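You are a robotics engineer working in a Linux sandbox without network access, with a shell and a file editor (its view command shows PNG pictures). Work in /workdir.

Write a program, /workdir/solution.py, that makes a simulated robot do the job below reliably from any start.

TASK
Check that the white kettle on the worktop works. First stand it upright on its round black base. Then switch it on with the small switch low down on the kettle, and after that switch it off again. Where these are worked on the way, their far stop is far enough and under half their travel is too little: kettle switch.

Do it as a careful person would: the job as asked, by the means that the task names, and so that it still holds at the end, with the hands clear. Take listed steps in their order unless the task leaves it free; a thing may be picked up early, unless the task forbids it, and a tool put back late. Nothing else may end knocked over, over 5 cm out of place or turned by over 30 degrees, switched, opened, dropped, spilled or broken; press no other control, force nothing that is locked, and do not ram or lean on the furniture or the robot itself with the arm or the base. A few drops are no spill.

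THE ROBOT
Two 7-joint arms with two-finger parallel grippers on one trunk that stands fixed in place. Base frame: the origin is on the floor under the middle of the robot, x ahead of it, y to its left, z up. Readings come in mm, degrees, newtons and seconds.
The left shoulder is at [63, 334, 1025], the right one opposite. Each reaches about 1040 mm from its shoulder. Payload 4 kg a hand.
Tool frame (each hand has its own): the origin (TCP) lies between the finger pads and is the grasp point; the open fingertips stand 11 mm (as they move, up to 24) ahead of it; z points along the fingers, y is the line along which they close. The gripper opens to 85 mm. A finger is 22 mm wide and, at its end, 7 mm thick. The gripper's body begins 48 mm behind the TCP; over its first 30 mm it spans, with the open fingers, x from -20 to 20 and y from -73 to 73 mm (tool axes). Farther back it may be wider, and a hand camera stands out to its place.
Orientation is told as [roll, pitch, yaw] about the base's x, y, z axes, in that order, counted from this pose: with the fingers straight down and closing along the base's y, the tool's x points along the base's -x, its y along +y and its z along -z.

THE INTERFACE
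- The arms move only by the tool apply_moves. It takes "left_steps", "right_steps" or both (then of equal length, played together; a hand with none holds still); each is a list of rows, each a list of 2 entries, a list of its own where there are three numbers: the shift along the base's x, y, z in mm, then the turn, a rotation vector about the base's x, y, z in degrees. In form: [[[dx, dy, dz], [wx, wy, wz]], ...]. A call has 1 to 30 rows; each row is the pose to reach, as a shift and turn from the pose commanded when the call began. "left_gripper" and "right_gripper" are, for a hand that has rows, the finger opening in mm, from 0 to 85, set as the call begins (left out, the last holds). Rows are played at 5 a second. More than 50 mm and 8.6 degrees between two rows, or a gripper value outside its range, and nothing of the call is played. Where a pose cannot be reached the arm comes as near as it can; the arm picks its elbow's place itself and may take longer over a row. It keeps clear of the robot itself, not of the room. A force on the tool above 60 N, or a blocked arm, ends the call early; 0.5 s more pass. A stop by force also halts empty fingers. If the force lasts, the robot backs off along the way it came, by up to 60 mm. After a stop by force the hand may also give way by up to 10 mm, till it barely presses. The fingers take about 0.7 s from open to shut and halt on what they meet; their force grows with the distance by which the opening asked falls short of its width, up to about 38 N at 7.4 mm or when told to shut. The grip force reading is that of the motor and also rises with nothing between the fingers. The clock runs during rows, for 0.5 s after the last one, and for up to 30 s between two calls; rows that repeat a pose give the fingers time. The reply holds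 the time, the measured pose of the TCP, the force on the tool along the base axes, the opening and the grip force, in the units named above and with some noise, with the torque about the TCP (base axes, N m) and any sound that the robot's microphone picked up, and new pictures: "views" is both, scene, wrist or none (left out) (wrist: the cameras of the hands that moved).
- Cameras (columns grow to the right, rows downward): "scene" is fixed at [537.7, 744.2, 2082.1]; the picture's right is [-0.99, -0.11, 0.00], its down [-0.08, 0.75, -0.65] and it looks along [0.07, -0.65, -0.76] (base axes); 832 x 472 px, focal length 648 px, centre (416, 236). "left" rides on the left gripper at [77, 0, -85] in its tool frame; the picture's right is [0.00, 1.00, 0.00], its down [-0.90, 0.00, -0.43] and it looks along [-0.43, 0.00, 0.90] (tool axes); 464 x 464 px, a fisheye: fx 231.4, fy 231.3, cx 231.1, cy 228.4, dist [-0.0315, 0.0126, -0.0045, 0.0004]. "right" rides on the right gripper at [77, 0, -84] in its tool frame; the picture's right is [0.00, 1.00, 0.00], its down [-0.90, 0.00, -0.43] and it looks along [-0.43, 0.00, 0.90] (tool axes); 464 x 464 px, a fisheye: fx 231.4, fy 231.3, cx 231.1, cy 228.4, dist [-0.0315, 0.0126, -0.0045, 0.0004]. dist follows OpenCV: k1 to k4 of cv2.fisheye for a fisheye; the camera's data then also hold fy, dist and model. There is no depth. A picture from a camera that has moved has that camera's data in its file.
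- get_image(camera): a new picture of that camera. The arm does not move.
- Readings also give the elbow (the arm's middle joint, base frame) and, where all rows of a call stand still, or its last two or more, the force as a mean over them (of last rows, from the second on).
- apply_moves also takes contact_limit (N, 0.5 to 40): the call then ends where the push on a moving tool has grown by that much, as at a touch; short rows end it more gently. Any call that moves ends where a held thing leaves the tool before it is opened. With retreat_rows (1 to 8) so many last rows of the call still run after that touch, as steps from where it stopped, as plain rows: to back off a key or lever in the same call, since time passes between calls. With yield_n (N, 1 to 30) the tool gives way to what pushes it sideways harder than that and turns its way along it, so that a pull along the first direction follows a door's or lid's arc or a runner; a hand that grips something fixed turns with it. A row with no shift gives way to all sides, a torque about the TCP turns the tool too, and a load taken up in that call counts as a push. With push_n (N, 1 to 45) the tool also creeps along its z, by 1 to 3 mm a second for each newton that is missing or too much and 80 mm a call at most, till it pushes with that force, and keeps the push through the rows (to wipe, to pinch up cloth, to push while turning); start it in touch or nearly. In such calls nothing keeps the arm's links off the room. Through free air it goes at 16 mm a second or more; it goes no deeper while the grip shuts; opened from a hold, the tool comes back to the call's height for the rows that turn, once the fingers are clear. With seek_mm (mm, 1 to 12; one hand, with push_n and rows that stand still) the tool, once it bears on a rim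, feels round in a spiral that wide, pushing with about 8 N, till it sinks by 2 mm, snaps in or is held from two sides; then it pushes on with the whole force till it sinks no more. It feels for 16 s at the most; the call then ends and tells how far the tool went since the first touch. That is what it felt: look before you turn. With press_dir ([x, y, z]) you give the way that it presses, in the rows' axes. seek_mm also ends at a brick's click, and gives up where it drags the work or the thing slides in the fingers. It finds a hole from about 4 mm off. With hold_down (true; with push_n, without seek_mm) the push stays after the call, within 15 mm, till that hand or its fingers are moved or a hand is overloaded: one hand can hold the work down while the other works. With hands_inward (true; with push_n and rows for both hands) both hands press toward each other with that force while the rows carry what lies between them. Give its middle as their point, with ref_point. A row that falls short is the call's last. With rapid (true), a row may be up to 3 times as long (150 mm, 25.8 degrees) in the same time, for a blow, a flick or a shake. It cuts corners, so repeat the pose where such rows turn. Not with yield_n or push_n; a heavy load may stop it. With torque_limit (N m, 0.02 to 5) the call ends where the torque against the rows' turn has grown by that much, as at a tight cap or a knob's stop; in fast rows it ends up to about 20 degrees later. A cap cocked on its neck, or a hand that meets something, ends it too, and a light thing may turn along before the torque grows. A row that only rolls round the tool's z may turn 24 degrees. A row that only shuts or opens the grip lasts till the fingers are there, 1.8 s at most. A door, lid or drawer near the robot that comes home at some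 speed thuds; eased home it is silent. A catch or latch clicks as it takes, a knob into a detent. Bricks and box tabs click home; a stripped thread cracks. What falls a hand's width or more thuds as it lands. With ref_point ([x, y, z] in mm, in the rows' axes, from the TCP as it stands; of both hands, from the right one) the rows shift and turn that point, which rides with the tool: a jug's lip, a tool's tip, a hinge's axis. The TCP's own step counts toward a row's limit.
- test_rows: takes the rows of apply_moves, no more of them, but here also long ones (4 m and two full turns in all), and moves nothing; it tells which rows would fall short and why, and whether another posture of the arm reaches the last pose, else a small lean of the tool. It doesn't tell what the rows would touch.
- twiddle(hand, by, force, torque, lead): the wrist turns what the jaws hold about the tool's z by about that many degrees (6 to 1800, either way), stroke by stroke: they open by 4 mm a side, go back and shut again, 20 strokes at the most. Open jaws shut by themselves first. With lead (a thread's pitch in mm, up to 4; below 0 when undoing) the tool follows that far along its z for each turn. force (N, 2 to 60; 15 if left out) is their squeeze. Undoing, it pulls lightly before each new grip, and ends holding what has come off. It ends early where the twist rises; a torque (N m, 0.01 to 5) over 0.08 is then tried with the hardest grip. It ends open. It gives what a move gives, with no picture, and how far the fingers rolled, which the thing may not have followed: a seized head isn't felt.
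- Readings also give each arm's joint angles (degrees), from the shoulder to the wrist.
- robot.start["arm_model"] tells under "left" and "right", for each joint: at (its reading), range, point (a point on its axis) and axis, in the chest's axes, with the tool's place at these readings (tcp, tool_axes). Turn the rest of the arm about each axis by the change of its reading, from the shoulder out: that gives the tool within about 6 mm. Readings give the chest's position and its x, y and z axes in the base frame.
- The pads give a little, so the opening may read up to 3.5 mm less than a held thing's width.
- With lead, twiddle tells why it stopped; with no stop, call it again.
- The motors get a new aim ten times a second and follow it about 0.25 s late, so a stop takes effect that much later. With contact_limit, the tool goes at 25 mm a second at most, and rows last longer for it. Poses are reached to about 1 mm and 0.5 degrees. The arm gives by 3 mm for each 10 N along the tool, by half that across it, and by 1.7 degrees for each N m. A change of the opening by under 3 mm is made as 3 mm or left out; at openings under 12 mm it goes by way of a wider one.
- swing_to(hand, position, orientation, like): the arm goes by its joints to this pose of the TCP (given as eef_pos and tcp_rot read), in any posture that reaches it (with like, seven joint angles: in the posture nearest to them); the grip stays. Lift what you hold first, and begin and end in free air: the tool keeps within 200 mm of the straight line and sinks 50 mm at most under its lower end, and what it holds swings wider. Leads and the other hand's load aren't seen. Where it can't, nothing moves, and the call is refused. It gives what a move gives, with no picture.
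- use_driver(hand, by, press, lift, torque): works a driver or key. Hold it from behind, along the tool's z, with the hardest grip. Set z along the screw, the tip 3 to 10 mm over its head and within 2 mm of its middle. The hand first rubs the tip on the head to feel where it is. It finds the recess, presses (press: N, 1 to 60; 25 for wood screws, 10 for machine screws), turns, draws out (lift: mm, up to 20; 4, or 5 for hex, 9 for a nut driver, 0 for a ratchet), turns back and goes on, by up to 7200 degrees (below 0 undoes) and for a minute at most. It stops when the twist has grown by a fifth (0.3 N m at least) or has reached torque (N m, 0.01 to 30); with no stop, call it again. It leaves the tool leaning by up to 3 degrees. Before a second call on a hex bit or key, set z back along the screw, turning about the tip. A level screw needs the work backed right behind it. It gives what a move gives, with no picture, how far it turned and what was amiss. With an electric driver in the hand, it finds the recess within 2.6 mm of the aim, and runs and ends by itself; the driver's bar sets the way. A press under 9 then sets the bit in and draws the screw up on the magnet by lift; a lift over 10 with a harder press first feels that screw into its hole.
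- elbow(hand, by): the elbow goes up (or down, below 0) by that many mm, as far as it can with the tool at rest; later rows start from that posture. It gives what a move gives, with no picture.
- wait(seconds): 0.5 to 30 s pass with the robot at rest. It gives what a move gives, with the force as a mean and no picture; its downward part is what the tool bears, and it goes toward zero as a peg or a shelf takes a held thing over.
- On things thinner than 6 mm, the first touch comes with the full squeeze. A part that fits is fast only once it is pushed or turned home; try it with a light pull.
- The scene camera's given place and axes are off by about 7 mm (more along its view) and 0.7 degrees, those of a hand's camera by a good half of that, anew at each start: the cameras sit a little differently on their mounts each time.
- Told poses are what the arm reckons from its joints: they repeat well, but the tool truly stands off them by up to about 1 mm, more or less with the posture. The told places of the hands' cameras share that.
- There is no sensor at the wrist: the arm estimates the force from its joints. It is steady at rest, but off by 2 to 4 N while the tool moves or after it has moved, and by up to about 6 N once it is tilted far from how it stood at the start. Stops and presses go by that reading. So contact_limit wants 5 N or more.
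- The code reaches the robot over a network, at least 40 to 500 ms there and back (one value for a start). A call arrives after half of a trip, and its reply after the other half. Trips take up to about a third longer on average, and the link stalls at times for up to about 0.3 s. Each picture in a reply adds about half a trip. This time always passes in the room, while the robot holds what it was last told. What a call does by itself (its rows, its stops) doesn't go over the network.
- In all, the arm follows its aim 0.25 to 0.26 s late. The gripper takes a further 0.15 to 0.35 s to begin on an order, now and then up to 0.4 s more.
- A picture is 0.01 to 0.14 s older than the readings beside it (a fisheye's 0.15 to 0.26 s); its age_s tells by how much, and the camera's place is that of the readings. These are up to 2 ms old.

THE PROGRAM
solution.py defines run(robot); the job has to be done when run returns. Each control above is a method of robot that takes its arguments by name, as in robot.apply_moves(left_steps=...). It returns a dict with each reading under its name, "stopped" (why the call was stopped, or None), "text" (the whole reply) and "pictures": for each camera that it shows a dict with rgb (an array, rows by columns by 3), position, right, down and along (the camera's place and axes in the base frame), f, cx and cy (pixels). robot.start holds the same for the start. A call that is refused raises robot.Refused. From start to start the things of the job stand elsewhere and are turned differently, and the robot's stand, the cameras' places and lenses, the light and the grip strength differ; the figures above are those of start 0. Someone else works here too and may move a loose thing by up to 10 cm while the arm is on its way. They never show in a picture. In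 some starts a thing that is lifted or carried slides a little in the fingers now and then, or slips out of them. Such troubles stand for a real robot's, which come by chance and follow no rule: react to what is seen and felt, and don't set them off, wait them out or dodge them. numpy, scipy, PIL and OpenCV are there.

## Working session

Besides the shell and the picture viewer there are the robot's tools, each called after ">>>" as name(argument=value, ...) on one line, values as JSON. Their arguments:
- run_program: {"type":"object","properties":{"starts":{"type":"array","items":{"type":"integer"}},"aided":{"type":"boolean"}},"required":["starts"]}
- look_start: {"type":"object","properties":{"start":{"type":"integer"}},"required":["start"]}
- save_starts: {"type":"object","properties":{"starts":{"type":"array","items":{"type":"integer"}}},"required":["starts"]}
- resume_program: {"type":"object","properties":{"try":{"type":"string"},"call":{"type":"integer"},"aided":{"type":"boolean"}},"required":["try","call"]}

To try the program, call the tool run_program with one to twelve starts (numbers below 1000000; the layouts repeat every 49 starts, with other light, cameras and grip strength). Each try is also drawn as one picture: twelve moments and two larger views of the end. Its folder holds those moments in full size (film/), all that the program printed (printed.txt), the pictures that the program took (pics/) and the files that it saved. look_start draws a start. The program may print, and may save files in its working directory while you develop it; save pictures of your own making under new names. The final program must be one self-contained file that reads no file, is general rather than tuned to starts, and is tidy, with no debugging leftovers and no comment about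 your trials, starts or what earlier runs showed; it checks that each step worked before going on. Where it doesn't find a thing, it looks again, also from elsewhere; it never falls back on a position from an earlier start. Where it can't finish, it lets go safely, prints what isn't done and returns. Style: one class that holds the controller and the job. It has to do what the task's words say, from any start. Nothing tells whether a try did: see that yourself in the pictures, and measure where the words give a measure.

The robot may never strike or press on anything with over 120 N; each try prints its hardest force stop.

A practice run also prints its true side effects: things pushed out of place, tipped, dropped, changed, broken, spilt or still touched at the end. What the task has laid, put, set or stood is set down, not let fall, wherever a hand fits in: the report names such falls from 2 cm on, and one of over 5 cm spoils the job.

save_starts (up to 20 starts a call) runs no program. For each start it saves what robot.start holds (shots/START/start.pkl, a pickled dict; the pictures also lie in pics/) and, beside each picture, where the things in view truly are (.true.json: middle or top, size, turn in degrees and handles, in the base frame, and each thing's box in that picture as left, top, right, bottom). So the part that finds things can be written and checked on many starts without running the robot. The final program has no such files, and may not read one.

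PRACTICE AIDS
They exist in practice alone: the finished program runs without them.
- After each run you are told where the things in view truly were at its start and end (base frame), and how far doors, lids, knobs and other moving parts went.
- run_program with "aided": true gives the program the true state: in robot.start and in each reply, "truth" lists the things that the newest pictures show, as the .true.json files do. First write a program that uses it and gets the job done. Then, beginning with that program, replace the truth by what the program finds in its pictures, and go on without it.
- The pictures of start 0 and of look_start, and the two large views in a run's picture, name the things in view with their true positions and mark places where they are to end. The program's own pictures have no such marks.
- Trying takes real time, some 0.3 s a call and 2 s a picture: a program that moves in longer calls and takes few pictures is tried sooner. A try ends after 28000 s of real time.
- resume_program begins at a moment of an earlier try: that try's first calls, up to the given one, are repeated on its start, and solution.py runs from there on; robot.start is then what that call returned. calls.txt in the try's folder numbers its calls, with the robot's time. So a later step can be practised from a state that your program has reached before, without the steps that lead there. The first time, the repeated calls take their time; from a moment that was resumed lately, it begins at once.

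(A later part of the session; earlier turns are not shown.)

```bash
cd /workdir && cat src/geo.py
```

```text
"""Stand the kettle on its base, switch it on, and switch it off again.

Lengths are in mm, angles in degrees, and a pose is a 4x4 matrix in the robot's base frame.
"""
import contextlib
import functools
import warnings

import cv2
import numpy as np
from scipy.sparse import csr_matrix
from scipy.sparse.csgraph import dijkstra
from scipy.spatial import cKDTree
from scipy.spatial.transform import Rotation

HANDS = ('left', 'right')
OTHER = {'left': 'right', 'right': 'left'}
UP = np.array([0., 0., 1.])

# The arms.
SHOULDER = {'left': np.array([60., 330., 1025.]), 'right': np.array([60., -330., 1025.])}
SHOULDER_BALLS = np.array([(60, y, z, 55) for y in (330, -330) for z in range(745, 1026, 56)], float)
JOINT_SIGN = {'left': np.array([-1, 1, 1, 1, 1, 1, 1]), 'right': np.array([1, 1, -1, 1, -1, 1, -1])}
UPPER_ARM, FOREARM, WRIST_TO_TCP, LINK_RADIUS = 420.8, 314.4, 309.5, 52.
JOINT_RANGE = np.array([(-175, -45, -175, 6, -175, -117, -175), (175, 126, 175, 145, 175, 117, 175)])
POSTURES = np.array([(swivel, flip) for swivel in range(-80, 81, 10) for flip in (1, -1)])
JOINT_STRENGTH = np.array([39., 39., 39., 39., 9., 9., 9.])
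TOOL_DOWN = np.diag([-1., 1., -1.])

# The things. The kettle's frame lies in the middle of its foot, with x toward the handle.
WORKTOP = 910.
SEAT = 16.
HANDLE = np.array([(58, 0, 179), (96, 0, 179), (114, 0, 171), (122, 0, 153), (126.5, 0, 73),
                   (117, 0, 50), (94, 0, 40), (72, 0, 40)], float)
HANDLE_RADIUS = 11.5
SWITCH_BEARING, SWITCH_PIVOT, SWITCH_TRAVEL = -60., (72., 0., 22.), 14.


# ---------------------------------------------------------------- poses

def unit(v):
    return v / (np.linalg.norm(v, axis=-1, keepdims=True) + 1e-12)


def wrap(angle):
    return (np.asarray(angle) + 180) % 360 - 180


def shift(x=0., y=0., z=0.):
    """Translations; the arguments may be arrays."""
    xyz = np.stack(np.broadcast_arrays(x, y, z), -1)
    T = np.tile(np.eye(4), xyz.shape[:-1] + (1, 1))
    T[..., :3, 3] = xyz
    return T


def spin(rotvec):
    """Rotations by rotation vectors."""
    rotvec = np.asarray(rotvec, float)
    T = np.tile(np.eye(4), rotvec.shape[:-1] + (1, 1))
    R = Rotation.from_rotvec(rotvec.reshape(-1, 3), degrees=True).as_matrix()
    T[..., :3, :3] = R.reshape(rotvec.shape[:-1] + (3, 3))
    return T


def turn(axis, angle):
    """Rotations about the x, y or z axis."""
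    i, j = {'x': (1, 2), 'y': (2, 0), 'z': (0, 1)}[axis]
    sin, cos = np.sin(np.radians(angle)), np.cos(np.radians(angle))
    T = np.tile(np.eye(4), sin.shape + (1, 1))
    T[..., i, i], T[..., i, j], T[..., j, i], T[..., j, j] = cos, -sin, sin, cos
    return T


def aim(bearing, dip):
    """The tool pointing along a bearing and down by dip, with its camera on top."""
    return turn('z', bearing) @ turn('y', np.asarray(dip) - 90.) @ turn('x', 180.)


def standing(x, y, yaw=0., height=0.):
    return shift(x, y, WORKTOP + height) @ turn('z', yaw)


def told_angles(T):
    """A tool's orientation as the robot tells it."""
    with warnings.catch_warnings():
        warnings.simplefilter('ignore')
        return Rotation.from_matrix(T[:3, :3] @ TOOL_DOWN).as_euler('xyz', degrees=True).tolist()


def yaw_of(T):
    return np.degrees(np.arctan2(T[..., 1, 0], T[..., 0, 0]))


def tilt_of(T):
    return np.degrees(np.arccos(np.clip(T[..., 2, 2], -1, 1)))


def place(T, points):
    """Points of the frame T in its parent frame."""
    return points @ np.swapaxes(T[..., :3, :3], -1, -2) + T[..., None, :3, 3]


def local(T, points):
    """Points of the parent frame in the frame T."""
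    return (points - T[:3, 3]) @ T[:3, :3]


def offset(A, B):
    """The shift and the rotation vector that lead from pose A to pose B."""
    turned = Rotation.from_matrix(B[:3, :3] @ A[:3, :3].T).as_rotvec(degrees=True)
    return B[:3, 3] - A[:3, 3], turned


def line(A, B, step=25., angle=6.):
    """Evenly spaced poses from A (left out) to B."""
    moved, turned = offset(A, B)
    count = max(1, int(np.ceil(max(np.linalg.norm(moved) / step, np.linalg.norm(turned) / angle))))
    share = np.arange(1, count + 1)[:, None] / count
    T = spin(share * turned) @ A
    T[:, :3, 3] = A[:3, 3] + share * moved
    return T


def route(poses, step=25., angle=6.):
    """Evenly spaced poses through a list of poses, the first included."""
    return np.concatenate([[poses[0]]] + [line(A, B, step, angle) for A, B in zip(poses, poses[1:])])


def switch_frame(angle):
    """The switch's frame in the kettle's: on its pivot, with x along the paddle."""
    return turn('z', SWITCH_BEARING) @ shift(*SWITCH_PIVOT) @ turn('y', angle)


# ---------------------------------------------------------------- the robot's body

def euler_zyz(M, sign):
    middle = sign * np.arccos(np.clip(M[..., 2, 2], -1, 1))
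    return np.degrees(np.stack([np.arctan2(sign * M[..., 1, 2], sign * M[..., 0, 2]), middle,
                                np.arctan2(sign * M[..., 2, 1], -sign * M[..., 2, 0])], -1))


def solve_arm(hand, T, swivel, flip):
    """Joint angles, elbow and wrist for tool poses, with the elbow swung from upright by swivel."""
    wrist = T[..., :3, 3] - WRIST_TO_TCP * T[..., :3, 2]
    span = np.linalg.norm(wrist - SHOULDER[hand], axis=-1, keepdims=True)
    along = (wrist - SHOULDER[hand]) / span
    span = np.clip(span, UPPER_ARM - FOREARM + 1, UPPER_ARM + FOREARM - 0.01)
    ahead = (UPPER_ARM ** 2 - FOREARM ** 2 + span ** 2) / (2 * span)
    up = unit(UP - along[..., 2:] * along)
    swivel = np.radians(swivel)
    out = np.cos(swivel) * up + np.sin(swivel) * np.cross(along, up)
    elbow = ahead * along + np.sqrt(UPPER_ARM ** 2 - ahead ** 2) * out
    upper, fore = unit(elbow), unit(span * along - elbow)
    hinge = unit(np.cross(upper, fore))
    upper_axes = np.stack([np.cross(hinge, upper), hinge, upper], -1)
    fore_axes = np.stack([np.cross(hinge, fore), hinge, fore], -1)
    first, second = euler_zyz(upper_axes, 1), euler_zyz(upper_axes, -1)
    joints = np.concatenate([
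        np.where((abs(first[..., 2:]) < 130) | (first[..., 1:2] > 35), first, second),
        np.degrees(np.arccos((upper * fore).sum(-1, keepdims=True))),
        euler_zyz(np.swapaxes(fore_axes, -1, -2) @ T[..., :3, :3] * [-1, -1, 1], flip)], -1)
    return joints * JOINT_SIGN[hand], SHOULDER[hand] + elbow, wrist


def arm_pose(hand, joints):
    """Tool poses, elbows, wrists and the joints' axes for joint angles."""
    frames = [shift(*SHOULDER[hand])]
    angles = np.moveaxis(joints * JOINT_SIGN[hand], -1, 0)
    for axis, angle, length in zip('zyzyzyz', angles, (0, 0, UPPER_ARM, FOREARM, 0, 0, WRIST_TO_TCP)):
        frames.append(frames[-1] @ turn(axis, angle))
        frames[-1][..., :3, 3] += length * frames[-1][..., :3, 2]
    axes = np.stack([frame[..., :3, 2 - i % 2] for i, frame in enumerate(frames[1:])], -2) * JOINT_SIGN[hand][:, None]
    return frames[-1] * [-1, -1, 1, 1], frames[3][..., :3, 3], frames[4][..., :3, 3], axes


def swivel_of(hand, joints):
    """How far the elbow is swung from upright, about the line from the shoulder to the wrist."""
    _, elbow, wrist, _ = arm_pose(hand, joints)
    along, out = unit(wrist - SHOULDER[hand]), elbow - SHOULDER[hand]
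    up = unit(UP - along[..., 2:] * along)
    return np.degrees(np.arctan2((out * np.cross(along, up)).sum(-1), (out * up).sum(-1)))


def track_arm(hand, joints, path):
    """The joint angles along a path, which the robot follows from each posture with the least motion."""
    track = [joints]
    for T in np.repeat(path[1:], 2, 0):
        tool, elbow, wrist, axes = arm_pose(hand, joints)
        pivots = np.stack(3 * [SHOULDER[hand] + 0 * elbow] + [elbow] + 3 * [wrist], 1)
        J = np.concatenate([np.cross(axes, tool[:, None, :3, 3] - pivots) / WRIST_TO_TCP, axes], -1)
        error = np.column_stack([(T - tool)[:, :3, 3] / WRIST_TO_TCP, np.cross(tool[:, :3, :3], T[:3, :3], axis=-2).sum(-1) / 2])
        joints = joints + np.degrees(J @ np.linalg.solve(np.swapaxes(J, 1, 2) @ J + 1e-4 * np.eye(6), error[..., None]))[..., 0]
        track.append(joints)
    return np.stack(track[::2], 1)


def joint_torques(hand, tool, elbow, wrist, axes):
    """The torques (N m) that the joints bear while the hand holds the kettle."""
    shoulder = SHOULDER[hand] + 0 * elbow
    links = ((shoulder, elbow, 22.8, 214), (elbow, wrist, 15.8, 158), (wrist, tool[..., :3, 3], 40.3, 238))
    torques = np.zeros(axes.shape[:-1])
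    pivots = np.stack(3 * [shoulder] + [elbow] + 3 * [wrist], -2)
    for (root, tip, weight, middle), joints in zip(links, (3, 4, 7)):
        lever = (root + middle * unit(tip - root))[..., None, :] - pivots
        torques[..., :joints] += weight / 1000 * (lever[..., 0] * axes[..., 1] - lever[..., 1] * axes[..., 0])[..., :joints]
    return torques


def link_points(hand, elbow, wrist, count=5):
    """Points along the upper arm and the forearm."""
    share = np.linspace(0, 1, count + 1)[1:, None]
    elbow, wrist = elbow[..., None, :], wrist[..., None, :]
    return np.concatenate([SHOULDER[hand] + share * (elbow - SHOULDER[hand]), elbow + share * (wrist - elbow)], -2)


def joint_room(joints):
    """How many degrees the joints keep from the ends of their travel."""
    return np.minimum(JOINT_RANGE[1] - joints, joints - JOINT_RANGE[0]).min(-1)


def hand_balls(gap):
    """Spheres (x, y, z, radius) that cover the hand, in the tool frame."""
    half = gap / 2
    out = np.sqrt(57.5 ** 2 - (half - 5.5) ** 2) - 44
    finger = [(x, half + 5, out + z, 6) for x in (-5, 5) for z in (5, -7, -19)]
    finger += [(x, half + 7.5, out - 33.5, 6.5) for x in (-13, 13)]
    finger += [(x, half / 2 + 10, out / 2 - 55, 7) for x in (-13, 13)]
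    finger += [(0, half + 20, out - 40, 14), (0, half / 2 + 40, out - 62, 15), (0, 52, -82, 20),
               (-8, 7, -57, 9), (8, 7, -57, 9), (-16, 14, -84, 22), (16, 14, -84, 22), (80, 8, -98, 27), (60, 25, -150, 33)]
    finger = np.array(finger)
    middle = [(0, 0, -112, 40), (-42, 0, -100, 25), (0, 0, -150, 46), (0, 0, -190, 46),
              (0, 0, -230, 46), (0, 0, -270, 48), (0, 0, -WRIST_TO_TCP, 54)]
    return np.concatenate([finger, finger * [1, -1, 1, 1], middle])


# ---------------------------------------------------------------- distances to the things

def box_distance(p, centre, half):
    d = abs(p - centre) - half
    return np.linalg.norm(np.maximum(d, 0), axis=-1) + np.minimum(d.max(-1), 0)


def can_distance(p, x, radius, top, taper=0.):
    side = np.hypot(p[..., 0] - x, p[..., 1]) - radius + taper * np.clip(p[..., 2], 0, top)
    above = np.maximum(p[..., 2] - top, -p[..., 2])
    return np.hypot(np.maximum(side, 0), np.maximum(above, 0)) + np.minimum(np.maximum(side, above), 0)


def tube_distance(p, chain, radius):
    nearest = np.inf
    for a, b in zip(np.asarray(chain, float), np.asarray(chain, float)[1:]):
        share = np.clip((p - a) @ (b - a) / ((b - a) @ (b - a)), 0, 1)
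        nearest = np.minimum(nearest, np.linalg.norm(p - a - share[..., None] * (b - a), axis=-1))
    return nearest - radius


def jug_distance(p):
    """The distance from the kettle's body and lid."""
    return np.minimum.reduce([can_distance(p, 0, 79, 200, 0.095), can_distance(p, 0, 35, 206), can_distance(p, -13, 12, 226)])


def kettle_distance(p):
    paddle = box_distance(local(turn('z', SWITCH_BEARING), p), (102, 0, 18), (24, 13, 7))
    spout = tube_distance(p, [(-50, 0, 165), (-68, 0, 188)], 14)
    return np.minimum.reduce([jug_distance(p), paddle, spout, tube_distance(p, HANDLE, HANDLE_RADIUS)])


def toaster_distance(p):
    return np.minimum(box_distance(p, (0, 0, 85), (115, 65, 85)) - 20,
                      box_distance(p, (-145, 0, 100), (20, 22, 75)))


DISTANCE = {'kettle': kettle_distance,
            'toaster': toaster_distance,
            'base': lambda p: can_distance(p, 0, 90, 22),
            'mug': lambda p: np.minimum(can_distance(p, 0, 42, 96), box_distance(p, (56, 0, 55), (22, 22, 35))),
            'wall': lambda p: -p[..., 0],
            'worktop': lambda p: p[..., 2],
            'mast': lambda p: np.hypot(p[..., 0], p[..., 1]) - 30}


def distance(things, points):
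    """How far points lie from the nearest of the things."""
    nearest = np.full(points.shape[:-1], 500.)
    for name, pose in things.items():
        nearest = np.minimum(nearest, DISTANCE[name](local(pose, points)))
    return nearest


def clearance(things, T, balls):
    """How far the spheres of a frame at the poses T keep from the things."""
    return (distance(things, place(T, balls[:, :3])) - balls[:, 3]).min(-1)


def without(things, *names):
    return {name: pose for name, pose in things.items() if name not in names}


def kettle_balls():
    """Spheres that cover the kettle's outline."""
    ring = [(r * np.cos(a), r * np.sin(a), z, 10) for r, z in ((68, 10), (62, 80), (56, 150), (52, 195))
            for a in np.radians(np.arange(0, 360, 22.5))]
    paddle = place(turn('z', SWITCH_BEARING), np.array([(120, -7, 22), (120, 7, 22), (102, 0, 22)]))
    bar = np.concatenate([HANDLE[1:-1], np.linspace(HANDLE[3], HANDLE[4], 5)[1:-1]])
    return np.concatenate([ring, [(*p, 7) for p in paddle], [(*p, HANDLE_RADIUS) for p in bar], [(-68, 0, 188, 14)]])


KETTLE_BALLS = kettle_balls()
```

```bash
cd /workdir && cat src/see.py; cat dev/debug.py; cat dev/ed.py; cat dev/sum.py
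```

```text
# ---------------------------------------------------------------- what the things look like

DARK, LIGHT, PLAIN, UNKNOWN = range(4)
CAMERAS = ('scene', 'left', 'right')
MOUNT_SPREAD = np.array([[5, 5, 10, .45, .45, .45, .15]] + [[3, 3, 5, .3, .3, .3, .15]] * 2)
VIEW_SPREAD = np.array([.7, .7, .7, .08, .08, .08])
GRID_STEP = 5.
WORK_AREA = ((50., 1300.), (-950., 1150.))
FAIR_FIT, GOOD_FIT = 0.5, 0.68
LOOSE = {'kettle': (6., 3.), 'base': (2., 0.7)}


def ring(radius, z, x=0., count=48):
    angle = np.radians(np.arange(count) * 360 / count)
    return np.stack([x + radius * np.cos(angle), radius * np.sin(angle), np.full(count, z)], -1)


def block(xs, ys, zs):
    return np.array([(x, y, z) for x in xs for y in ys for z in zs], float)


def kettle_pieces(switch):
    """Convex pieces (tone, corner points) of the kettle, with its switch at that angle."""
    lid = np.concatenate([ring(59, 195), ring(58, 200), ring(30, 205.6)])
    lid[:, 0] = np.maximum(lid[:, 0], -41.8)
    hinge = switch_frame(switch)
    gauge = np.concatenate([block([75], (-13, 13), [35]), block([65], (-13, 13), [150])])
    pieces = [(DARK, np.concatenate([ring(77.6, 1), ring(77.6, 16)])),
              (LIGHT, np.concatenate([ring(78.8, 16), ring(61, 195)])),
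              (UNKNOWN, np.array([(-80, 0, 197), (-38, 48, 197), (-38, -48, 197), (-55, 0, 185)], float)),
              (DARK, lid),
              (DARK, np.concatenate([ring(11.5, z, -12.8, 16) for z in (218.4, 224.4)])),
              (UNKNOWN, block((55, 66), (-20, 20), (194, 201))),
              (UNKNOWN, place(turn('z', -110), gauge)),
              (DARK, place(hinge, block((25, 54), (-12.6, 12.6), (-2.3, 1)))),
              (UNKNOWN, place(hinge, block((4, 20), (-5, 5), (-3, 3))))]
    sin, cos = np.sin(np.radians(np.linspace(0, 90, 5))), np.cos(np.radians(np.linspace(0, 90, 5)))
    spine_x = np.concatenate([[66], 96.2 + 25.7 * sin, 93.5 + 33 * cos, [78]])
    spine_z = np.concatenate([[178.7], 153 + 25.7 * cos, 73.4 - 33 * sin, [40.4]])
    heading = [90, 90, 112.5, 135, 157.5, 178, 180, 202.5, 225, 247.5, 270, 270]
    hoops = place(shift(spine_x, 0, spine_z) @ turn('y', heading), ring(1, 0, count=20) * [11, 11.4, 1])
    return pieces + [(DARK, np.concatenate(pair)) for pair in zip(hoops, hoops[1:])]


def pieces_of(name, switch):
    if name == 'kettle':
        return kettle_pieces(switch)
    if name == 'base':
        return [(DARK, np.concatenate([ring(90.1, 1), ring(90.1, 21.6)]))]
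    if name == 'mug':
        return [(UNKNOWN, np.concatenate([ring(46, 0, count=12), ring(46, 98, count=12)]))]
    return [(PLAIN, block((-135, 135), (-85, 85), (0, 190)))]


def marks(points, weight, kind):
    """Marks (x, y, z, weight, kind). The kind is a tint, or the bearing from an edge's dark side to its light side."""
    kinds = np.broadcast_to(kind, len(points))
    return [(*point, weight / len(points), kind) for point, kind in zip(points, kinds)]


def rim_marks(radius, z, weight):
    return marks(ring(radius, z, count=24), weight, np.arange(24) * 15.)


def bar_marks(xs, y, half_width, z, weight, bearing=0.):
    """Both long edges of a dark bar."""
    sides = [(side, block(np.linspace(*xs, 5), [y + side * half_width], [z])) for side in (1, -1)]
    return [mark for side, points in sides for mark in marks(place(turn('z', bearing), points), weight / 2, bearing + 90. * side)]


def template(name):
    """The yaws to try, the marks that do not turn with the thing and those that do."""
    if name == 'kettle':
        return (np.arange(0, 360, 7.5), rim_marks(59, 198, .5) + marks(ring(48, 198, count=8), .15, 'dark')
                + marks(ring(76, 198, count=8), -.15, 'dark'),
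                bar_marks((76, 116), 0, 11, 178, .3) + bar_marks((102, 122), 0, 13, 22, .1, SWITCH_BEARING))
    if name == 'base':
        return [0], (rim_marks(92, 11, .5) + marks(ring(72, 16, count=16), .5, 'dark')
                     + marks(ring(112, 11, count=16), -.4, 'dark')), []
    if name == 'mug':
        walls = [mark for z in (10, 35, 60) for mark in marks(ring(30, z, count=8), .33, 'green')]
        return (np.arange(0, 360, 15), walls + marks(ring(58, 35, count=12), -.5, 'green'),
                marks(block((58, 64, 70), [0], [60]), .2, 'green') + marks(block((58, 70), (-18, 18), [60]), -.4, 'green'))
    slots = [mark for y in (-28, 28) for mark in bar_marks((-65, 65), y, 16, 190, .3)]
    ends = [mark for side in (1, -1) for mark in marks(block([84 * side], (-35, -21, 21, 35), [190]), .1, 90. - 90 * side)]
    return np.arange(-90, 90, 5), [], (slots + ends + marks(block((-60, 0, 60), (-28, 28), [190]), .2, 'dark')
                                      + marks(block((-60, 0, 60), (-70, 70), [190]), -.2, 'dark'))


# ---------------------------------------------------------------- pictures

def pixels(view, p):
    """Where points of the camera's frame appear in the picture."""
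    lens = view['lens']
    if lens.get('model') != 'fisheye':
        return p[..., :2] / np.maximum(p[..., 2:], 1) * lens['f'] + (lens['cx'], lens['cy'])
    off = np.linalg.norm(p[..., :2], axis=-1, keepdims=True) + 1e-9
    angle = np.minimum(np.arctan2(off, p[..., 2:]), 1.6)
    angle = angle * np.polyval(list(lens['dist'])[::-1] + [1], angle ** 2)
    return p[..., :2] / off * angle * (lens['f'], lens['fy']) + (lens['cx'], lens['cy'])


def sample(image, spots, outside=0, smooth=True):
    flat = spots.reshape(len(spots), -1, 2).astype(np.float32)
    values = cv2.remap(image, flat, None, cv2.INTER_LINEAR if smooth else cv2.INTER_NEAREST,
                       borderMode=cv2.BORDER_CONSTANT, borderValue=outside)
    return values.reshape(spots.shape[:-1])


def nudged(T, change):
    return T @ shift(*change[:3]) @ spin(change[3:6])


def make_view(camera, picture, mount, robot_balls):
    """A picture with its camera's pose, its tints and a mask of where the robot hides nothing."""
    told = np.eye(4)
    told[:3] = np.array([picture[key] for key in ('right', 'down', 'along', 'position')]).T
    told[:3, :3] = Rotation.from_matrix(told[:3, :3]).as_matrix()
    rgb = picture['rgb'].astype(np.float32)
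    view = {'camera': camera, 'lens': picture, 'told': told, 'pose': nudged(told, mount),
            'gray': cv2.GaussianBlur(rgb.mean(2), (0, 0), 0.6)}
    free = np.ones(rgb.shape[:2], np.uint8)
    if picture.get('model') == 'fisheye':
        free = cv2.circle(0 * free, (int(picture['cx']), int(picture['cy'])), int(1.04 * picture['f']), 1, -1)
        free[int(picture['cy'] + 0.54 * picture['fy']):] = 0
    for centre, radius in zip(local(view['pose'], robot_balls[:, :3]), robot_balls[:, 3] + 3):
        distance = np.linalg.norm(centre)
        if centre[2] > 0 and distance > radius + 15:
            across = unit(np.cross(centre, (0.1, 1, 0)))
            rim = ring(radius * distance / np.sqrt(distance ** 2 - radius ** 2), 0, count=12)
            rim = centre + rim[:, :1] * across + rim[:, 1:2] * np.cross(unit(centre), across)
            cv2.fillPoly(free, [np.clip(pixels(view, rim), -3000, 3000).round().astype(np.int32)], 0)
    view['free'] = free = cv2.morphologyEx(free, cv2.MORPH_OPEN, np.ones((13, 13)))
    view['level'] = level = np.percentile(view['gray'][free > 0], 60) if free.any() else 255.
    soft = cv2.GaussianBlur(rgb, (0, 0), 1.)
    green = (soft[..., 1] - np.maximum(soft[..., 0], soft[..., 2])) / (soft[..., 1] + 20)
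    view['green'] = np.clip((green - 0.08) / 0.1, 0, 1)
    view['dark'] = np.clip((0.7 - view['gray'] / level) / 0.3, 0, 1) * (1 - view['green'])
    return view


def outline(view, corners):
    """Points along the outline of a convex piece, in order, some pixels apart."""
    p = local(view['pose'], corners)
    axis = unit(p.mean(0))
    if axis[2] < 0.25 or (p @ axis).min() < 15:
        return None
    across = unit(np.cross((0, 1, 0), axis))
    flat = p @ np.stack([across, np.cross(axis, across)], -1) / (p @ axis)[:, None]
    order = cv2.convexHull((flat * 1000).astype(np.float32), returnPoints=False).ravel()
    order = np.append(order, order[0])
    run = np.append(0, np.cumsum(np.linalg.norm(np.diff(pixels(view, p[order]), axis=0), axis=1)))
    spots = np.linspace(0, run[-1], int(np.clip(run[-1] / 1.5, 8, 400)), endpoint=False)
    return np.stack([np.interp(spots, run, corners[order, k]) for k in range(3)], -1)


def paint(view, things, switch=0.):
    """Draws the things' pieces from far to near. Gives the picture of piece numbers and the pieces."""
    pieces = [(name, tone, place(pose, corners)) for name, pose in things.items()
              for tone, corners in pieces_of(name, switch)]
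    pieces.sort(key=lambda piece: -np.linalg.norm(piece[2].mean(0) - view['pose'][:3, 3]))
    numbers = np.zeros(view['gray'].shape, np.uint8)
    drawn = [(None, PLAIN, None)]
    for name, tone, corners in pieces:
        edge = outline(view, corners)
        if edge is not None:
            polygon = np.clip(pixels(view, local(view['pose'], edge)), -3000, 3000)
            cv2.fillPoly(numbers, [(polygon * 8).round().astype(np.int32)], len(drawn), shift=3)
            drawn.append((name, tone, edge))
    return numbers, drawn


def model_edges(view, things, switch):
    """Where dark should meet light: the thing, the point and the way to the light side in the picture."""
    numbers, drawn = paint(view, things, switch)
    tones = np.where(view['free'], np.array([piece[1] for piece in drawn], np.uint8)[numbers], np.uint8(UNKNOWN))
    names, points, normals = [], [np.zeros((0, 3))], [np.zeros((0, 2))]
    for number, (name, tone, edge) in enumerate(drawn):
        if tone not in (DARK, LIGHT):
            continue
        spots = pixels(view, local(view['pose'], edge))
        along = unit(np.roll(spots, -1, 0) - np.roll(spots, 1, 0))
        outward = along[:, ::-1] * (1, -1)
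        probes = spots[:, None] + np.array([-3.5, -1.5, 2, 4])[:, None] * outward[:, None]
        seen = sample(tones, probes, UNKNOWN, False)
        beyond = (seen[:, 2:] == DARK) if tone == LIGHT else (seen[:, 2:] == LIGHT) | (seen[:, 2:] == PLAIN)
        good = (sample(numbers, probes, 0, False)[:, 1] == number) & (seen[:, :2] == tone).all(1) & beyond.all(1)
        good &= (np.arange(len(good)) % 2 == 0) & ((along * np.roll(along, 1, 0)).sum(1) > 0.9)
        names += [name] * good.sum()
        points.append(edge[good])
        normals.append(outward[good] * (1 if tone == DARK else -1))
    return np.array(names, str), np.concatenate(points), np.concatenate(normals)


def find_edges(view, spots, normals, reach):
    """How far along each normal a step from dark to light lies, and how clear it is."""
    steps = np.arange(-reach - 3, reach + 3.1, 0.5)
    sideways = normals[:, None, None, ::-1] * (1, -1) * np.array([-1., 0, 1])[:, None]
    profile = sample(view['gray'], spots[:, None, None] + steps[:, None, None] * normals[:, None, None] + sideways).mean(2)
    slope = (profile[:, 8:-4] - profile[:, 4:-8])
    inner, outer = profile[:, 1:-11], profile[:, 11:-1]
    clear = np.clip((outer - inner) / (outer + 0.1 * view['level']), 0, 1)
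    steps = steps[6:-6]
    peak = np.zeros(slope.shape, bool)
    peak[:, 1:-1] = (slope[:, 1:-1] >= slope[:, :-2]) & (slope[:, 1:-1] > slope[:, 2:]) & (slope[:, 1:-1] > 0.04 * view['level'])
    merit = peak * clear * np.sqrt(np.maximum(slope, 0)) * np.exp(-0.5 * (steps / reach) ** 2)
    best, rows = np.clip(merit.argmax(1), 1, len(steps) - 2), np.arange(len(spots))
    before, at, after = (slope[rows, best + k] for k in (-1, 0, 1))
    fine = np.clip(0.25 * (after - before) / np.maximum(2 * at - before - after, 1e-3), -0.25, 0.25)
    return steps[best] + fine, np.clip((clear[rows, best] - 0.15) / 0.2, 0, 1) * peak[rows, best]


def plane_maps(view, free, xs, ys, z):
    """What a view shows on a level plane: its tints, its edges by bearing, and where it sees at all."""
    spots = pixels(view, local(view['pose'], np.stack(np.broadcast_arrays(xs[:, None], ys, WORKTOP + z), -1)))
    seen = sample(free, spots, 0, False).astype(np.float32)
    along_x, along_y = np.gradient(cv2.GaussianBlur(np.log(sample(view['gray'], spots) + 0.05 * view['level']), (0, 0), 0.7))
    steep = np.hypot(along_x, along_y) + 1e-6
    return {'seen': seen, 'dark': seen * sample(view['dark'], spots), 'green': seen * sample(view['green'], spots),
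            'edge': seen * np.clip((steep - 0.03) / 0.1, 0, 1), 'x': along_x / steep, 'y': along_y / steep}


def search(views, name, known, slack, area=WORK_AREA, count=1):
    """The likeliest poses of a thing on the worktop, each with its score from 0 to 1."""
    yaws, fixed, turning = template(name)
    xs, ys = (np.arange(low, high, GRID_STEP) for low, high in area)
    border = 30

    def response(planes, chosen, yaw, seen=False):
        score = np.zeros((len(xs) - 2 * border, len(ys) - 2 * border), np.float32)
        cos, sin = np.cos(np.radians(yaw)), np.sin(np.radians(yaw))
        for x, y, z, weight, kind in chosen:
            maps = planes[z]
            kind = 'seen' if seen else kind if isinstance(kind, str) else round((kind + yaw) / 15) % 24
            if kind not in maps:
                facing = maps['x'] * np.float32(np.cos(kind * np.pi / 12)) + maps['y'] * np.float32(np.sin(kind * np.pi / 12))
                maps[kind] = maps['edge'] * np.clip(facing * 4 - 3, 0, 1)
            i, j = border + round((x * cos - y * sin) / GRID_STEP), border + round((x * sin + y * cos) / GRID_STEP)
            score += float(max(weight, 0) if seen else weight) * maps[kind][i:i + score.shape[0], j:j + score.shape[1]]
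        return score

    total, coverage = 0., 0.
    for view in views:
        free = view['free'] * (paint(view, known)[0] == 0)
        planes = {z: plane_maps(view, free, xs, ys, z) for z in {mark[2] for mark in fixed + turning}}
        still = response(planes, fixed, 0)
        near = np.ones((2 * round(slack[view['camera']] / GRID_STEP) + 1,) * 2)
        scores = (still + response(planes, turning, yaw) for yaw in yaws)
        total = total + np.array([0.8 * cv2.dilate(score, near) + 0.2 * score for score in scores])
        coverage = coverage + response(planes, fixed + turning, 0, seen=True)
    total = total / (coverage + 1.5)
    found = []
    for _ in range(count):
        k, i, j = np.unravel_index(total.argmax(), total.shape)
        found.append((standing(xs[i + border], ys[j + border], yaws[k]), float(total[k, i, j])))
        total[:, max(i - 10, 0):i + 11, max(j - 10, 0):j + 11] = -1
    return found


OWN_EDGES = np.array([[(-11, 42.5, -18), (-11, 42.6, 7)], [(-8, 42.5, 11), (8, 42.6, 11)],
                      [(19.5, 23.6, -55.4), (19.5, 32, -46)], [(14, 7.5, -50.5), (14, 11.5, -50.5)]], float)


def own_edges(view):
    """Points on the outline of the open hand in its own camera, and the way to the light side."""
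    points, normals = [np.zeros((0, 3))], [np.zeros((0, 2))]
    for side in (1, -1) if 'open hand' in view else ():
        for ends in OWN_EDGES * (1, side, 1):
            points.append(place(view['open hand'], np.linspace(*ends, 6)))
            along = unit(np.gradient(pixels(view, local(view['pose'], points[-1])), axis=0))
            normals.append(along[:, ::-1] * (side, -side))
    return np.concatenate(points), np.concatenate(normals)


def edge_errors(view, things, switch, reach, bloom):
    """How far the edges in a picture lie from the model's, and how that changes with the poses."""
    names, points, normals = model_edges(view, things, switch)
    own_points, own_normals = own_edges(view)
    names = np.append(names, ['hand'] * len(own_points))
    points, normals = np.concatenate([points, own_points]), np.concatenate([normals, own_normals])
    if not len(points):
        return None
    p = local(view['pose'], points)
    spots = pixels(view, p)
    error, clear = find_edges(view, spots, normals, reach)
    slope = np.stack([((pixels(view, p + 0.1 * step) - spots) * normals).sum(1) * 10 for step in np.eye(3)], -1)
    return {'names': names, 'error': error - bloom, 'clear': clear, 'points': points,
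            'spread': np.hypot(0.6, 0.6 * np.linalg.norm(slope, axis=1)),
            'by camera': -np.column_stack([slope, np.radians(np.cross(p, slope))]),
            'by point': slope @ view['pose'][:3, :3].T}


def refine(views, things, calibration, freedom, switch=0., reaches=(12, 8, 5, 3)):
    """Fits the poses of the things named in freedom, and the cameras' mounts, to the edges in the views.

    freedom gives the spread of each thing's height and tilt. Returns the things, the calibration and,
    for each thing, the share of its edges that were found.
    """
    things, first = dict(things), dict(things)
    mounts, trust = calibration['mounts'].copy(), calibration['trust']
    slips = np.zeros((len(views), 6))
    slot = {name: 21 + slips.size + 6 * i for i, name in enumerate(freedom)}
    size = 21 + slips.size + 6 * len(slot)
    prior = np.zeros((size, size))
    prior[:21, :21] = trust
    spreads = [VIEW_SPREAD] * len(views) + [(30, 30, rise, tilt, tilt, 0.1 if name == 'base' else 15)
                                            for name, (rise, tilt) in freedom.items()]
    prior[21:, 21:] = np.diag(np.concatenate(spreads) ** -2.)
    for reach in reaches:
        rows, found = [np.zeros((0, size))], []
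        for i, view in enumerate(views):
            camera = CAMERAS.index(view['camera'])
            view['pose'] = nudged(view['told'], mounts[camera, :6] + slips[i])
            edges = edge_errors(view, things, switch, reach, mounts[camera, 6])
            if edges is None:
                continue
            J = np.zeros((len(edges['error']), size))
            J[:, 7 * camera:7 * camera + 6], J[:, 7 * camera + 6] = edges['by camera'], 1
            on_hand = edges['names'] == 'hand'
            J[~on_hand, 21 + 6 * i:27 + 6 * i] = edges['by camera'][~on_hand]
            for name, at in slot.items():
                mine = edges['names'] == name
                lever, slope = edges['points'][mine] - things[name][:3, 3], edges['by point'][mine]
                J[mine, at:at + 6] = np.column_stack([slope, np.radians(np.cross(lever, slope))])
            rows.append(J)
            found.append(edges)
        if not found:
            return things, calibration, dict.fromkeys(slot, 0.)
        J = np.concatenate(rows)
        names, error, clear, spread = (np.concatenate([edges[key] for edges in found]) for key in ('names', 'error', 'clear', 'spread'))
        drift = np.concatenate([(mounts - calibration['mounts']).ravel(), slips.ravel()] +
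                               [np.concatenate(offset(first[name], things[name])) for name in slot])
        step = np.zeros(size)
        for scale in np.geomspace(reach / 2, max(reach / 6, 0.7), 8):
            weight = 0.5 * clear / spread ** 2 / (1 + ((error - J @ step) / (spread * scale * 1.5)) ** 2) ** 2
            information = prior + J.T @ (weight[:, None] * J)
            step = np.linalg.solve(information, J.T @ (weight * error) - prior @ drift)
        mounts += step[:21].reshape(3, 7)
        slips += step[21:21 + slips.size].reshape(-1, 6)
        for name, at in slot.items():
            moved = spin(step[at + 3:at + 6]) @ things[name]
            moved[:3, 3] = things[name][:3, 3] + step[at:at + 3]
            things[name] = moved
    matched = clear * (abs(error - J @ step) < 1.5 * spread)
    quality = {name: matched[names == name].sum() / ((names == name).sum() + 10) for name in slot}
    learnt = np.linalg.inv(np.linalg.inv(information)[:21, :21])
    trust = 0.85 * learnt + 0.15 * np.diag(MOUNT_SPREAD.ravel() ** -2.)
    return things, {'mounts': mounts, 'trust': trust}, quality


def fresh_calibration():
    return {'mounts': np.zeros((3, 7)), 'trust': np.diag(MOUNT_SPREAD.ravel() ** -2.)}


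def fit(views, things, calibration, freedom, switch):
    """Refines until the poses have come to rest."""
    for _ in range(3):
        before = things
        things, learnt, quality = refine(views, before, calibration, freedom, switch)
        if all(np.linalg.norm(offset(before[name], things[name])) < 4 for name in freedom):
            break
    return things, learnt, quality


def best_fit(views, name, poses, things, calibration):
    """Fits a thing from one pose after the other. Gives the pose that fits best and the quality of that fit."""
    best = (None, 0.)
    for pose in poses:
        fitted, _, quality = fit(views, {**things, name: pose}, calibration, {name: LOOSE[name]}, 0.)
        best = max(best, (fitted[name], quality[name]), key=lambda item: item[1])
        if best[1] > GOOD_FIT:
            break
    return best


def find(views, name, things, calibration, slack):
    """Looks all over the worktop for the kettle or the base. Gives its pose and the quality of the fit."""
    poses = [pose for pose, _ in search(views, name, without(things, name, 'base'), slack, count=5)]
    pose, quality = best_fit(views, name, poses, things, calibration)
    if name == 'kettle' and 0.2 < quality < GOOD_FIT:
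        poses = standing(*pose[:2, 3], yaw_of(pose) + np.arange(0, 360, 20), pose[2, 3] - WORKTOP)
        return best_fit(views, name, poses, things, calibration)
    return pose, quality


def switch_match(views, things, angle):
    """The share of the paddle's edges that show where they would with the switch at that angle."""
    found, sought = 0., 5.
    for view in views:
        edges = edge_errors(view, things, angle, 3, 0.)
        if edges:
            on_paddle = box_distance(local(things['kettle'] @ switch_frame(angle), edges['points']), (40, 0, 0), (15, 13, 3)) < 0.5
            found += (edges['clear'] * np.exp(-0.5 * (edges['error'] / edges['spread']) ** 2))[on_paddle].sum()
            sought += on_paddle.sum()
    return found / sought


def lamp_glow(view, kettle):
    """How much the brightest spot on the paddle outshines all that lies round it."""
    spots = block(np.arange(30, 48), np.arange(-6, 7), [2])[:, None] + np.concatenate([[(0, 0, 0)], ring(7, 0, count=8)])
    gray = sample(view['gray'], pixels(view, local(view['pose'], place(kettle @ switch_frame(SWITCH_TRAVEL), spots))))
    return (gray[:, 0] - gray[:, 1:].max(1)).max() / view['level']


import pickle,time,traceback
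np.set_printoptions(suppress=True,linewidth=200)
class Dbg(KettleCheck):
    def __init__(s,robot):
        s.T={}; s.shots=[]; s.logf=open('log.txt','w'); super().__init__(robot); s.note(robot.start)
    def log(s,*a): print(f"{s.state['time']:6.1f}",*a,file=s.logf,flush=True)
    def note(s,o):
        for x in o.get('truth') or []:
            n=x['name']
            if n=='kettle base' and 'top' not in x: n='base body'
            s.T[n]=x
    def call(s,control,**a):
        try: o=super().call(control,**a)
        except s.robot.Refused as e: s.log('REFUSED',control,str(e)[:200],a.get('hand'),np.round(a.get('like',[])),'from',[np.round(s.state[h+'_joint angles']) for h in HANDS]); raise
        s.note(o)
        if control!='get_image':
            h=a.get('hand') or ('left' if 'left_steps' in a else 'right')
            ex=[l for l in o['text'].split('\n') if not l.startswith(('left_','right_','time','chest','taken','hardest','stops so')) and 'joints allow a turn' not in l]
            s.log(' ',control[:5],h[0],len(a.get(h+'_steps',[])),np.round(o[h+'_eef_pos']).astype(int),'F',o[h+'_wrist_force'],'g',o[h+'_finger_gap'],'q',np.round(o[h+'_joint angles']).astype(int),'s%.0f'%swivel_of(h,np.array(o[h+'_joint angles'])),'t%.0f'%load_room(h,np.array(o[h+'_joint angles'])) if s.holder else '',('like',np.round(a['like']).astype(int)) if 'like' in a and abs(np.array(a['like'])-o[h+'_joint angles']).max()>6 else '',' | '.join(e[:100].replace('the force on the tool changed by as much as was asked; the commanded pose now lies','touch') for e in ex))
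        return o
    def take_views(s,pictures):
        super().take_views(pictures)
        s.shots.append(dict(pictures=pictures,state={k:v for k,v in s.state.items() if k not in('pictures','truth')},things=dict(s.things),cal=s.calibration,truth=dict(s.T),switch=s.switch,holder=s.holder,in_hand=s.in_hand,room=s.room))
    def track(s,slack):
        t=time.process_time(); q=super().track(slack); W=truth_world(s.T)
        out=[]
        for n in ('kettle','base'):
            if n in s.things:
                P=s.things[n]; e=''
                if n in W: e=' err'+str(np.r_[(P-W[n])[:3,3],wrap(yaw_of(P)-yaw_of(W[n])) if n=='kettle' else 0].round(1))
                out.append(f"{n[0]} q{q.get(n,0):.2f} {P[:3,3].round(1)} y{yaw_of(P):.0f} t{tilt_of(P):.1f}{e}")
        s.log(f'LOOK{len(s.shots)-1}',' ; '.join(out),f"tt{s.T.get('kettle',{}).get('tilt')} {time.process_time()-t:.1f}s"); return q
    def spot_obstacles(s,slack,afresh):
        old=dict(s.things); super().spot_obstacles(slack,afresh); W=truth_world(s.T)
        for n in ('toaster','mug'):
            if n in s.things and s.things[n] is not old.get(n): s.log('   spot',n,s.things[n][:2,3],yaw_of(s.things[n]).round(),'true',(W[n][:2,3].round(),yaw_of(W[n]).round()) if n in W else '')
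    def approach(s,plan):
        s.log('PLAN',plan['hand'],'turn %.0f lean %.0f'%(plan['angle'],np.degrees(np.arcsin(abs(plan['grasp'][2,1])))) if plan['do']=='turn' else 'carry to %.0f n%d %s'%(yaw_of(plan['route'][-1]),len(plan['route']),plan['onto base']) if plan['do']=='carry' else 'switch dip %d'%plan['dip'],np.round(plan['postures'][0]),plan.get('swivels',np.array([])).round().astype(int).tolist())
        r=super().approach(plan)
        if not r: s.log('MOVED')
        return r
    def read_switch(s,hand):
        super().read_switch(hand); s.log('SWITCH glow %.2f'%lamp_glow(s.views[CAMERAS.index(hand)],s.things['kettle']),[round(float(switch_match(s.views,s.things,a)),2) for a in (0,7,14)],'true',s.T.get('kettle switch',{}).get('now'))
    def let_go(s):
        e=traceback.format_exc().strip().split('\n')[-1]
        if e!='NoneType: None': s.log('SETBACK',e)
        super().let_go()
def run(robot):
    d=Dbg(robot)
    try: d.run()
    finally:
        for sh in d.shots:
            sh['pictures']={c:{**p,'rgb':cv2.imencode('.jpg',np.ascontiguousarray(p['rgb']),[cv2.IMWRITE_JPEG_QUALITY,97])[1]} for c,p in sh['pictures'].items()}
        pickle.dump(d.shots,open('shots.pkl','wb'))
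def sub(fn,pairs):
    s=open(fn).read()
    for a,b in pairs:
        assert s.count(a)==1,(fn,a,s.count(a)); s=s.replace(a,b)
    open(fn,'w').write(s)
def cut(fn,a,b,new):
    s=open(fn).read(); i=s.index(a); k=s.index(b,i); open(fn,'w').write(s[:i]+new+s[k:])
J,P,S,G=('/workdir/src/%s.py'%n for n in ('job','plan','see','geo'))
import sys,glob,re,os
for d in sorted(glob.glob(f'/workdir/runs/{sys.argv[1]}_*'),key=lambda d:int(d.split('start')[1])):
    out=[]; n=int(d.split('start')[1]); ref=0; last=''
    for l in open(d+'/log.txt'):
        w=l.split(); 
        if len(w)<2: continue
        t=w[0].split('.')[0]
        if w[1]=='PLAN': out.append(f"{t} {w[2][0]} {w[3]}"+(' '+w[4] if w[3]=='turn' else ''))
        elif w[1]=='SETBACK': out.append(t+' !'+' '.join(w[3:]))
        elif w[1]=='MOVED': out.append(t+' MOVED')
        elif w[1]=='REFUSED': ref+=1
        elif w[1].startswith('LOOK'): last=l
        elif 'leant' in l: out.append(t+' '+re.search(r'\w+ leant.*?N',l).group(0))
        elif 'thud' in l: out.append(t+' thud')
        elif 'blocked' in l: out.append(t+' blocked')
    m=re.findall(r'[kb] q[\d.]+ \[(.*?)\] y\S+ t([\d.]+)',last); e=''
    if len(m)==2:
        k,b=([float(v) for v in x[0].split()] for x in m); e=f"off{((k[0]-b[0])**2+(k[1]-b[1])**2)**.5:.0f} z{k[2]-926:.0f} t{m[0][1]}"
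    p=open(d+'/printed.txt').read().strip().split('\n')[-1][:40] if os.path.exists(d+'/printed.txt') else ''
    print(f"{n}({n%49})",' | '.join(out),f'ref{ref}' if ref else '',e,'DONE' if p.startswith('The kettle stands') else p)
```

```bash
cd /workdir && python3 dev/sum.py 032; grep -n "PLAN\|SETBACK" runs/032_start23/log.txt; cat dev/lg.py
```

```text
4(4) 14 l carry | 86 l switch  off2 z1 t0.4 DONE
10(10) 12 r carry | 118 l switch ref1 off2 z0 t0.1 DONE
17(17) 13 r turn 130 | 66 r carry | 164 l switch  off1 z0 t0.1 DONE
23(23) 12 r turn 120 | 58 r carry | 84 !the kettle did not get where it was sent | 112 r carry | 199 r turn 20 | 237 l switch  off2 z1 t0.2 DONE
24(24) 12 l carry | 86 l switch  off2 z0 t0.1 DONE
26(26) 12 r turn -50 | 59 l carry | 148 l switch ref1 off2 z0 t0.2 DONE
31(31) 12 r turn 70 | 64 l carry | 219 l switch ref3 off1 z0 t0.1 DONE
36(36) 12 r carry | 98 l switch  off3 z1 t0.4 DONE
40(40) 15 r turn 160 | 64 l carry | 105 !the kettle has slid in the fingers | 136 r carry | 211 l switch  off1 z0 t0.2 DONE
45(45) 11 l carry | 107 l switch  off2 z-1 t0.2 DONE
46(46) 10 r turn -108 | 52 r carry | 146 r turn 30 | 182 l switch  off3 z1 t0.4 DONE
48(48) 17 l carry | 107 l turn 50 | 152 l switch | 192 !the kettle did not go on | 216 l switch ref1 off3 z2 t0.3 DONE
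9:  12.4 PLAN right turn 120 lean 10 [  55.   31.   26.   28.   10.  105. -105.] []
23:  58.6 PLAN right carry to -155 n16 True [ -82.   55. -121.  120.  -89.   -6.  135.] [80, 80, 80, 80, 80, 80, 80, 80, 80, 80, 80, 80, 80, 80, 80, 80]
32:  84.1 SETBACK RuntimeError: the kettle did not get where it was sent
46: 112.6 PLAN right carry to -157 n16 True [ -81.   54. -122.  121.  -69.  -10.  113.] [80, 80, 80, 80, 80, 80, 80, 80, 80, 80, 80, 80, 80, 80, 80, 80]
92: 199.8 PLAN right turn 20 lean 0 [  8.  26.   0.  77.  73. -16. -68.] []
105: 237.1 PLAN left switch dip 46 [ 28.  34.   0.  47.  15.  36. -20.] []
import sys,re
run=sys.argv[1]; t0,t1=(float(a) for a in (sys.argv[2:4] or (0,9999)))
brief=len(sys.argv)<3 or len(sys.argv)>4
for l in open(f'/workdir/runs/{run}/log.txt'):
    try: t=float(l.split()[0])
    except: continue
    if not t0<=t<=t1: continue
    if brief and not re.search('PLAN|SETBACK|MOVED|leant|REFUSED|blocked|thud',l): continue
    l=re.sub(r'\s+',' ',l).replace('[ ','[').replace(' ]',']').replace(',','')
    l=re.sub(r'(\d)\.\d?(?=[ \]])',r'\1',l); l=re.sub(r' y-?0 t',' t',l); l=re.sub(r"\('like' array\((.*?)\)\)",r'like\1',l)
    l=re.sub(r'stopped in row (\d+) \(\w+ hand\): (the force on the tool changed.*)?',r'STOP\1 ',l).replace('apply ','')
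    print(l[:170])
```

```bash
cd /workdir && python3 dev/lg.py 032_start23 58 150
```

```text
 58 r 6 [485 -227 1290] F [-0 -1 -2] g 49 q [-2 1 4 72 -29 86 54] s-0 
 58 LOOK5 k q0.90 [623 -122 911] y-135 t0 err[0 0 1 -0] ; b q0.76 [989 -76 911] t0 err[-0 -0 1 0] tt0 0.1s 
 58 PLAN right carry to -155 n16 True [-82 55 -121 120 -89 -6 135] [80 80 80 80 80 80 80 80 80 80 80 80 80 80 80 80] 
 65 swing r 0 [614 -113 1217] F [-0 -1 -3] g 49 q [-54 39 -77 102 -67 25 108] s44 
 68 swing r 0 [529 -215 1290] F [-0 1 -2] g 49 q [-90 40 -106 118 -90 18 131] s56 like[-82 55 -121 120 -89 -6 135] 
 68 LOOK6 k q0.91 [624 -123 910] y-135 t0 err[1 -0 0 -0] ; b q0.74 [990 -77 911] t0 err[-0 -1 1 0] tt0 0.1s 
 78 r 9 [530 -215 1069] F [0 -0 -3] g 49 q [-32 33 -12 139 -113 81 175] s7 
 78 LOOK7 k q0.86 [623 -122 910] y-135 t0 err[0 0 0 -0] ; b q0.79 [989 -77 911] t0 err[-0 -1 1 0] tt0 0.1s 
 81 r 3 [561 -184 1068] F [-1 -0 -2] g 49 q [-26 34 -14 135 -120 77 175] s8 
 83 r 3 [561 -185 1068] F [-1 -0 -2] g 22 q [-26 34 -14 135 -120 77 174] s8 
 84 r 2 [563 -188 1078] F [-1 0 -16] g 22 q [-26 29 -14 134 -119 71 168] s7 t-10 
 84 SETBACK RuntimeError: the kettle did not get where it was sent 
 85 r 1 [562 -182 1069] F [-0 -0 -15] g 22 q [-25 34 -15 135 -121 76 174] s8 t-15 
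 88 r 8 [562 -180 1067] F [-0 -0 -13] g 22 q [-17 36 -4 136 -121 86 174] s2 
 90 r 3 [560 -182 1071] F [-0 -0 -2] g 50 q [-17 37 -4 136 -121 88 175] s2 
 93 r 4 [529 -212 1068] F [0 -0 -2] g 50 q [-16 37 8 140 -113 97 176] s-5 
 93 LOOK8 k q0.88 [625 -117 910] y-137 t0 err[0 0 0 0] ; b q0.79 [989 -77 911] t0 err[-0 -1 1 0] tt0 0.2s 
 103 r 8 [529 -213 1290] F [-0 -0 -3] g 50 q [-13 1 9 123 -107 74 128] s-0 
 104 swing l 0 [470 290 1290] F [0 0 -0] g 85 q [-24 2 -6 70 -31 92 61] s-0 
 109 swing r 0 [468 -268 1278] F [-0 -1 -2] g 50 q [-10 -5 2 80 -28 81 44] s0 
 110 swing r 0 [470 -290 1290] F [-0 -1 -2] g 50 q [-10 -5 1 77 -22 81 39] s0 
 112 r 3 [470 -290 1290] F [-0 -1 -2] g 85 q [-10 -5 1 77 -22 81 39] s0 
 112 LOOK9 k q0.92 [625 -117 910] y-137 t0 err[0 0 0 0] ; b q0.77 [989 -76 910] t0 err[-0 -0 0 0] tt0 0.1s 
 112 spot toaster [850 -375] -5 true (array([851 -375]) np.float64(-7.0)) 
 112 spot mug [695 135] 150 true (array([697 131]) np.float64(153.0)) 
 112 PLAN right carry to -157 n16 True [-81 54 -122 121 -69 -10 113] [80 80 80 80 80 80 80 80 80 80 80 80 80 80 80 80] 
 120 swing r 0 [705 -190 1253] F [-1 -2 -1] g 85 q [-37 17 -54 94 -10 6 79] s18 
 122 swing r 0 [682 -177 1388] F [-0 -0 -3] g 85 q [-50 26 -80 104 -2 -34 96] s33 
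 126 swing r 0 [529 -208 1290] F [0 -1 -2] g 85 q [-79 55 -118 120 -62 -8 108] s78 like[-81 54 -122 121 -69 -10 113] 
 126 LOOK10 k q0.93 [625 -118 910] y-137 t0 err[1 -0 0 0] ; b q0.79 [990 -77 910] t0 err[0 -1 0 0] tt0 0.1s 
 136 r 9 [529 -208 1069] F [-0 -0 -3] g 50 q [-65 95 -103 140 -26 -34 113] s103 
 136 LOOK11 k q0.88 [625 -117 910] y-137 t0 err[0 0 0 0] ; b q0.79 [989 -77 910] t0 err[-0 -1 0 0] tt0 0.1s 
 139 swing r 0 [529 -208 1069] F [1 -0 -3] g 50 q [-67 86 -95 140 -6 -30 90] s90 
 141 swing r 0 [529 -208 1069] F [0 -0 -3] g 50 q [-68 79 -89 140 11 -29 71] s81 
 143 r 3 [562 -177 1068] F [-0 -0 -1] g 50 q [-60 78 -87 136 10 -34 70] s79 
 145 r 3 [561 -177 1068] F [-0 -1 -0] g 22 q [-60 78 -87 136 10 -33 70] s79 
 147 r 2 [563 -178 1092] F [0 -1 -16] g 22 q [-61 73 -90 135 6 -31 67] s77 t122 
 147 LOOK12 k q0.78 [625 -119 933] y-137 t0 err[0 -0 0 0] ; b q0.77 [989 -76 910] t0 err[-0 -0 0 0] tt1 0.1s 
 149 r 2 [585 -174 1092] F [1 0 -15] g 22 q [-58 76 -89 131 9 -30 68] s79 t120 
```

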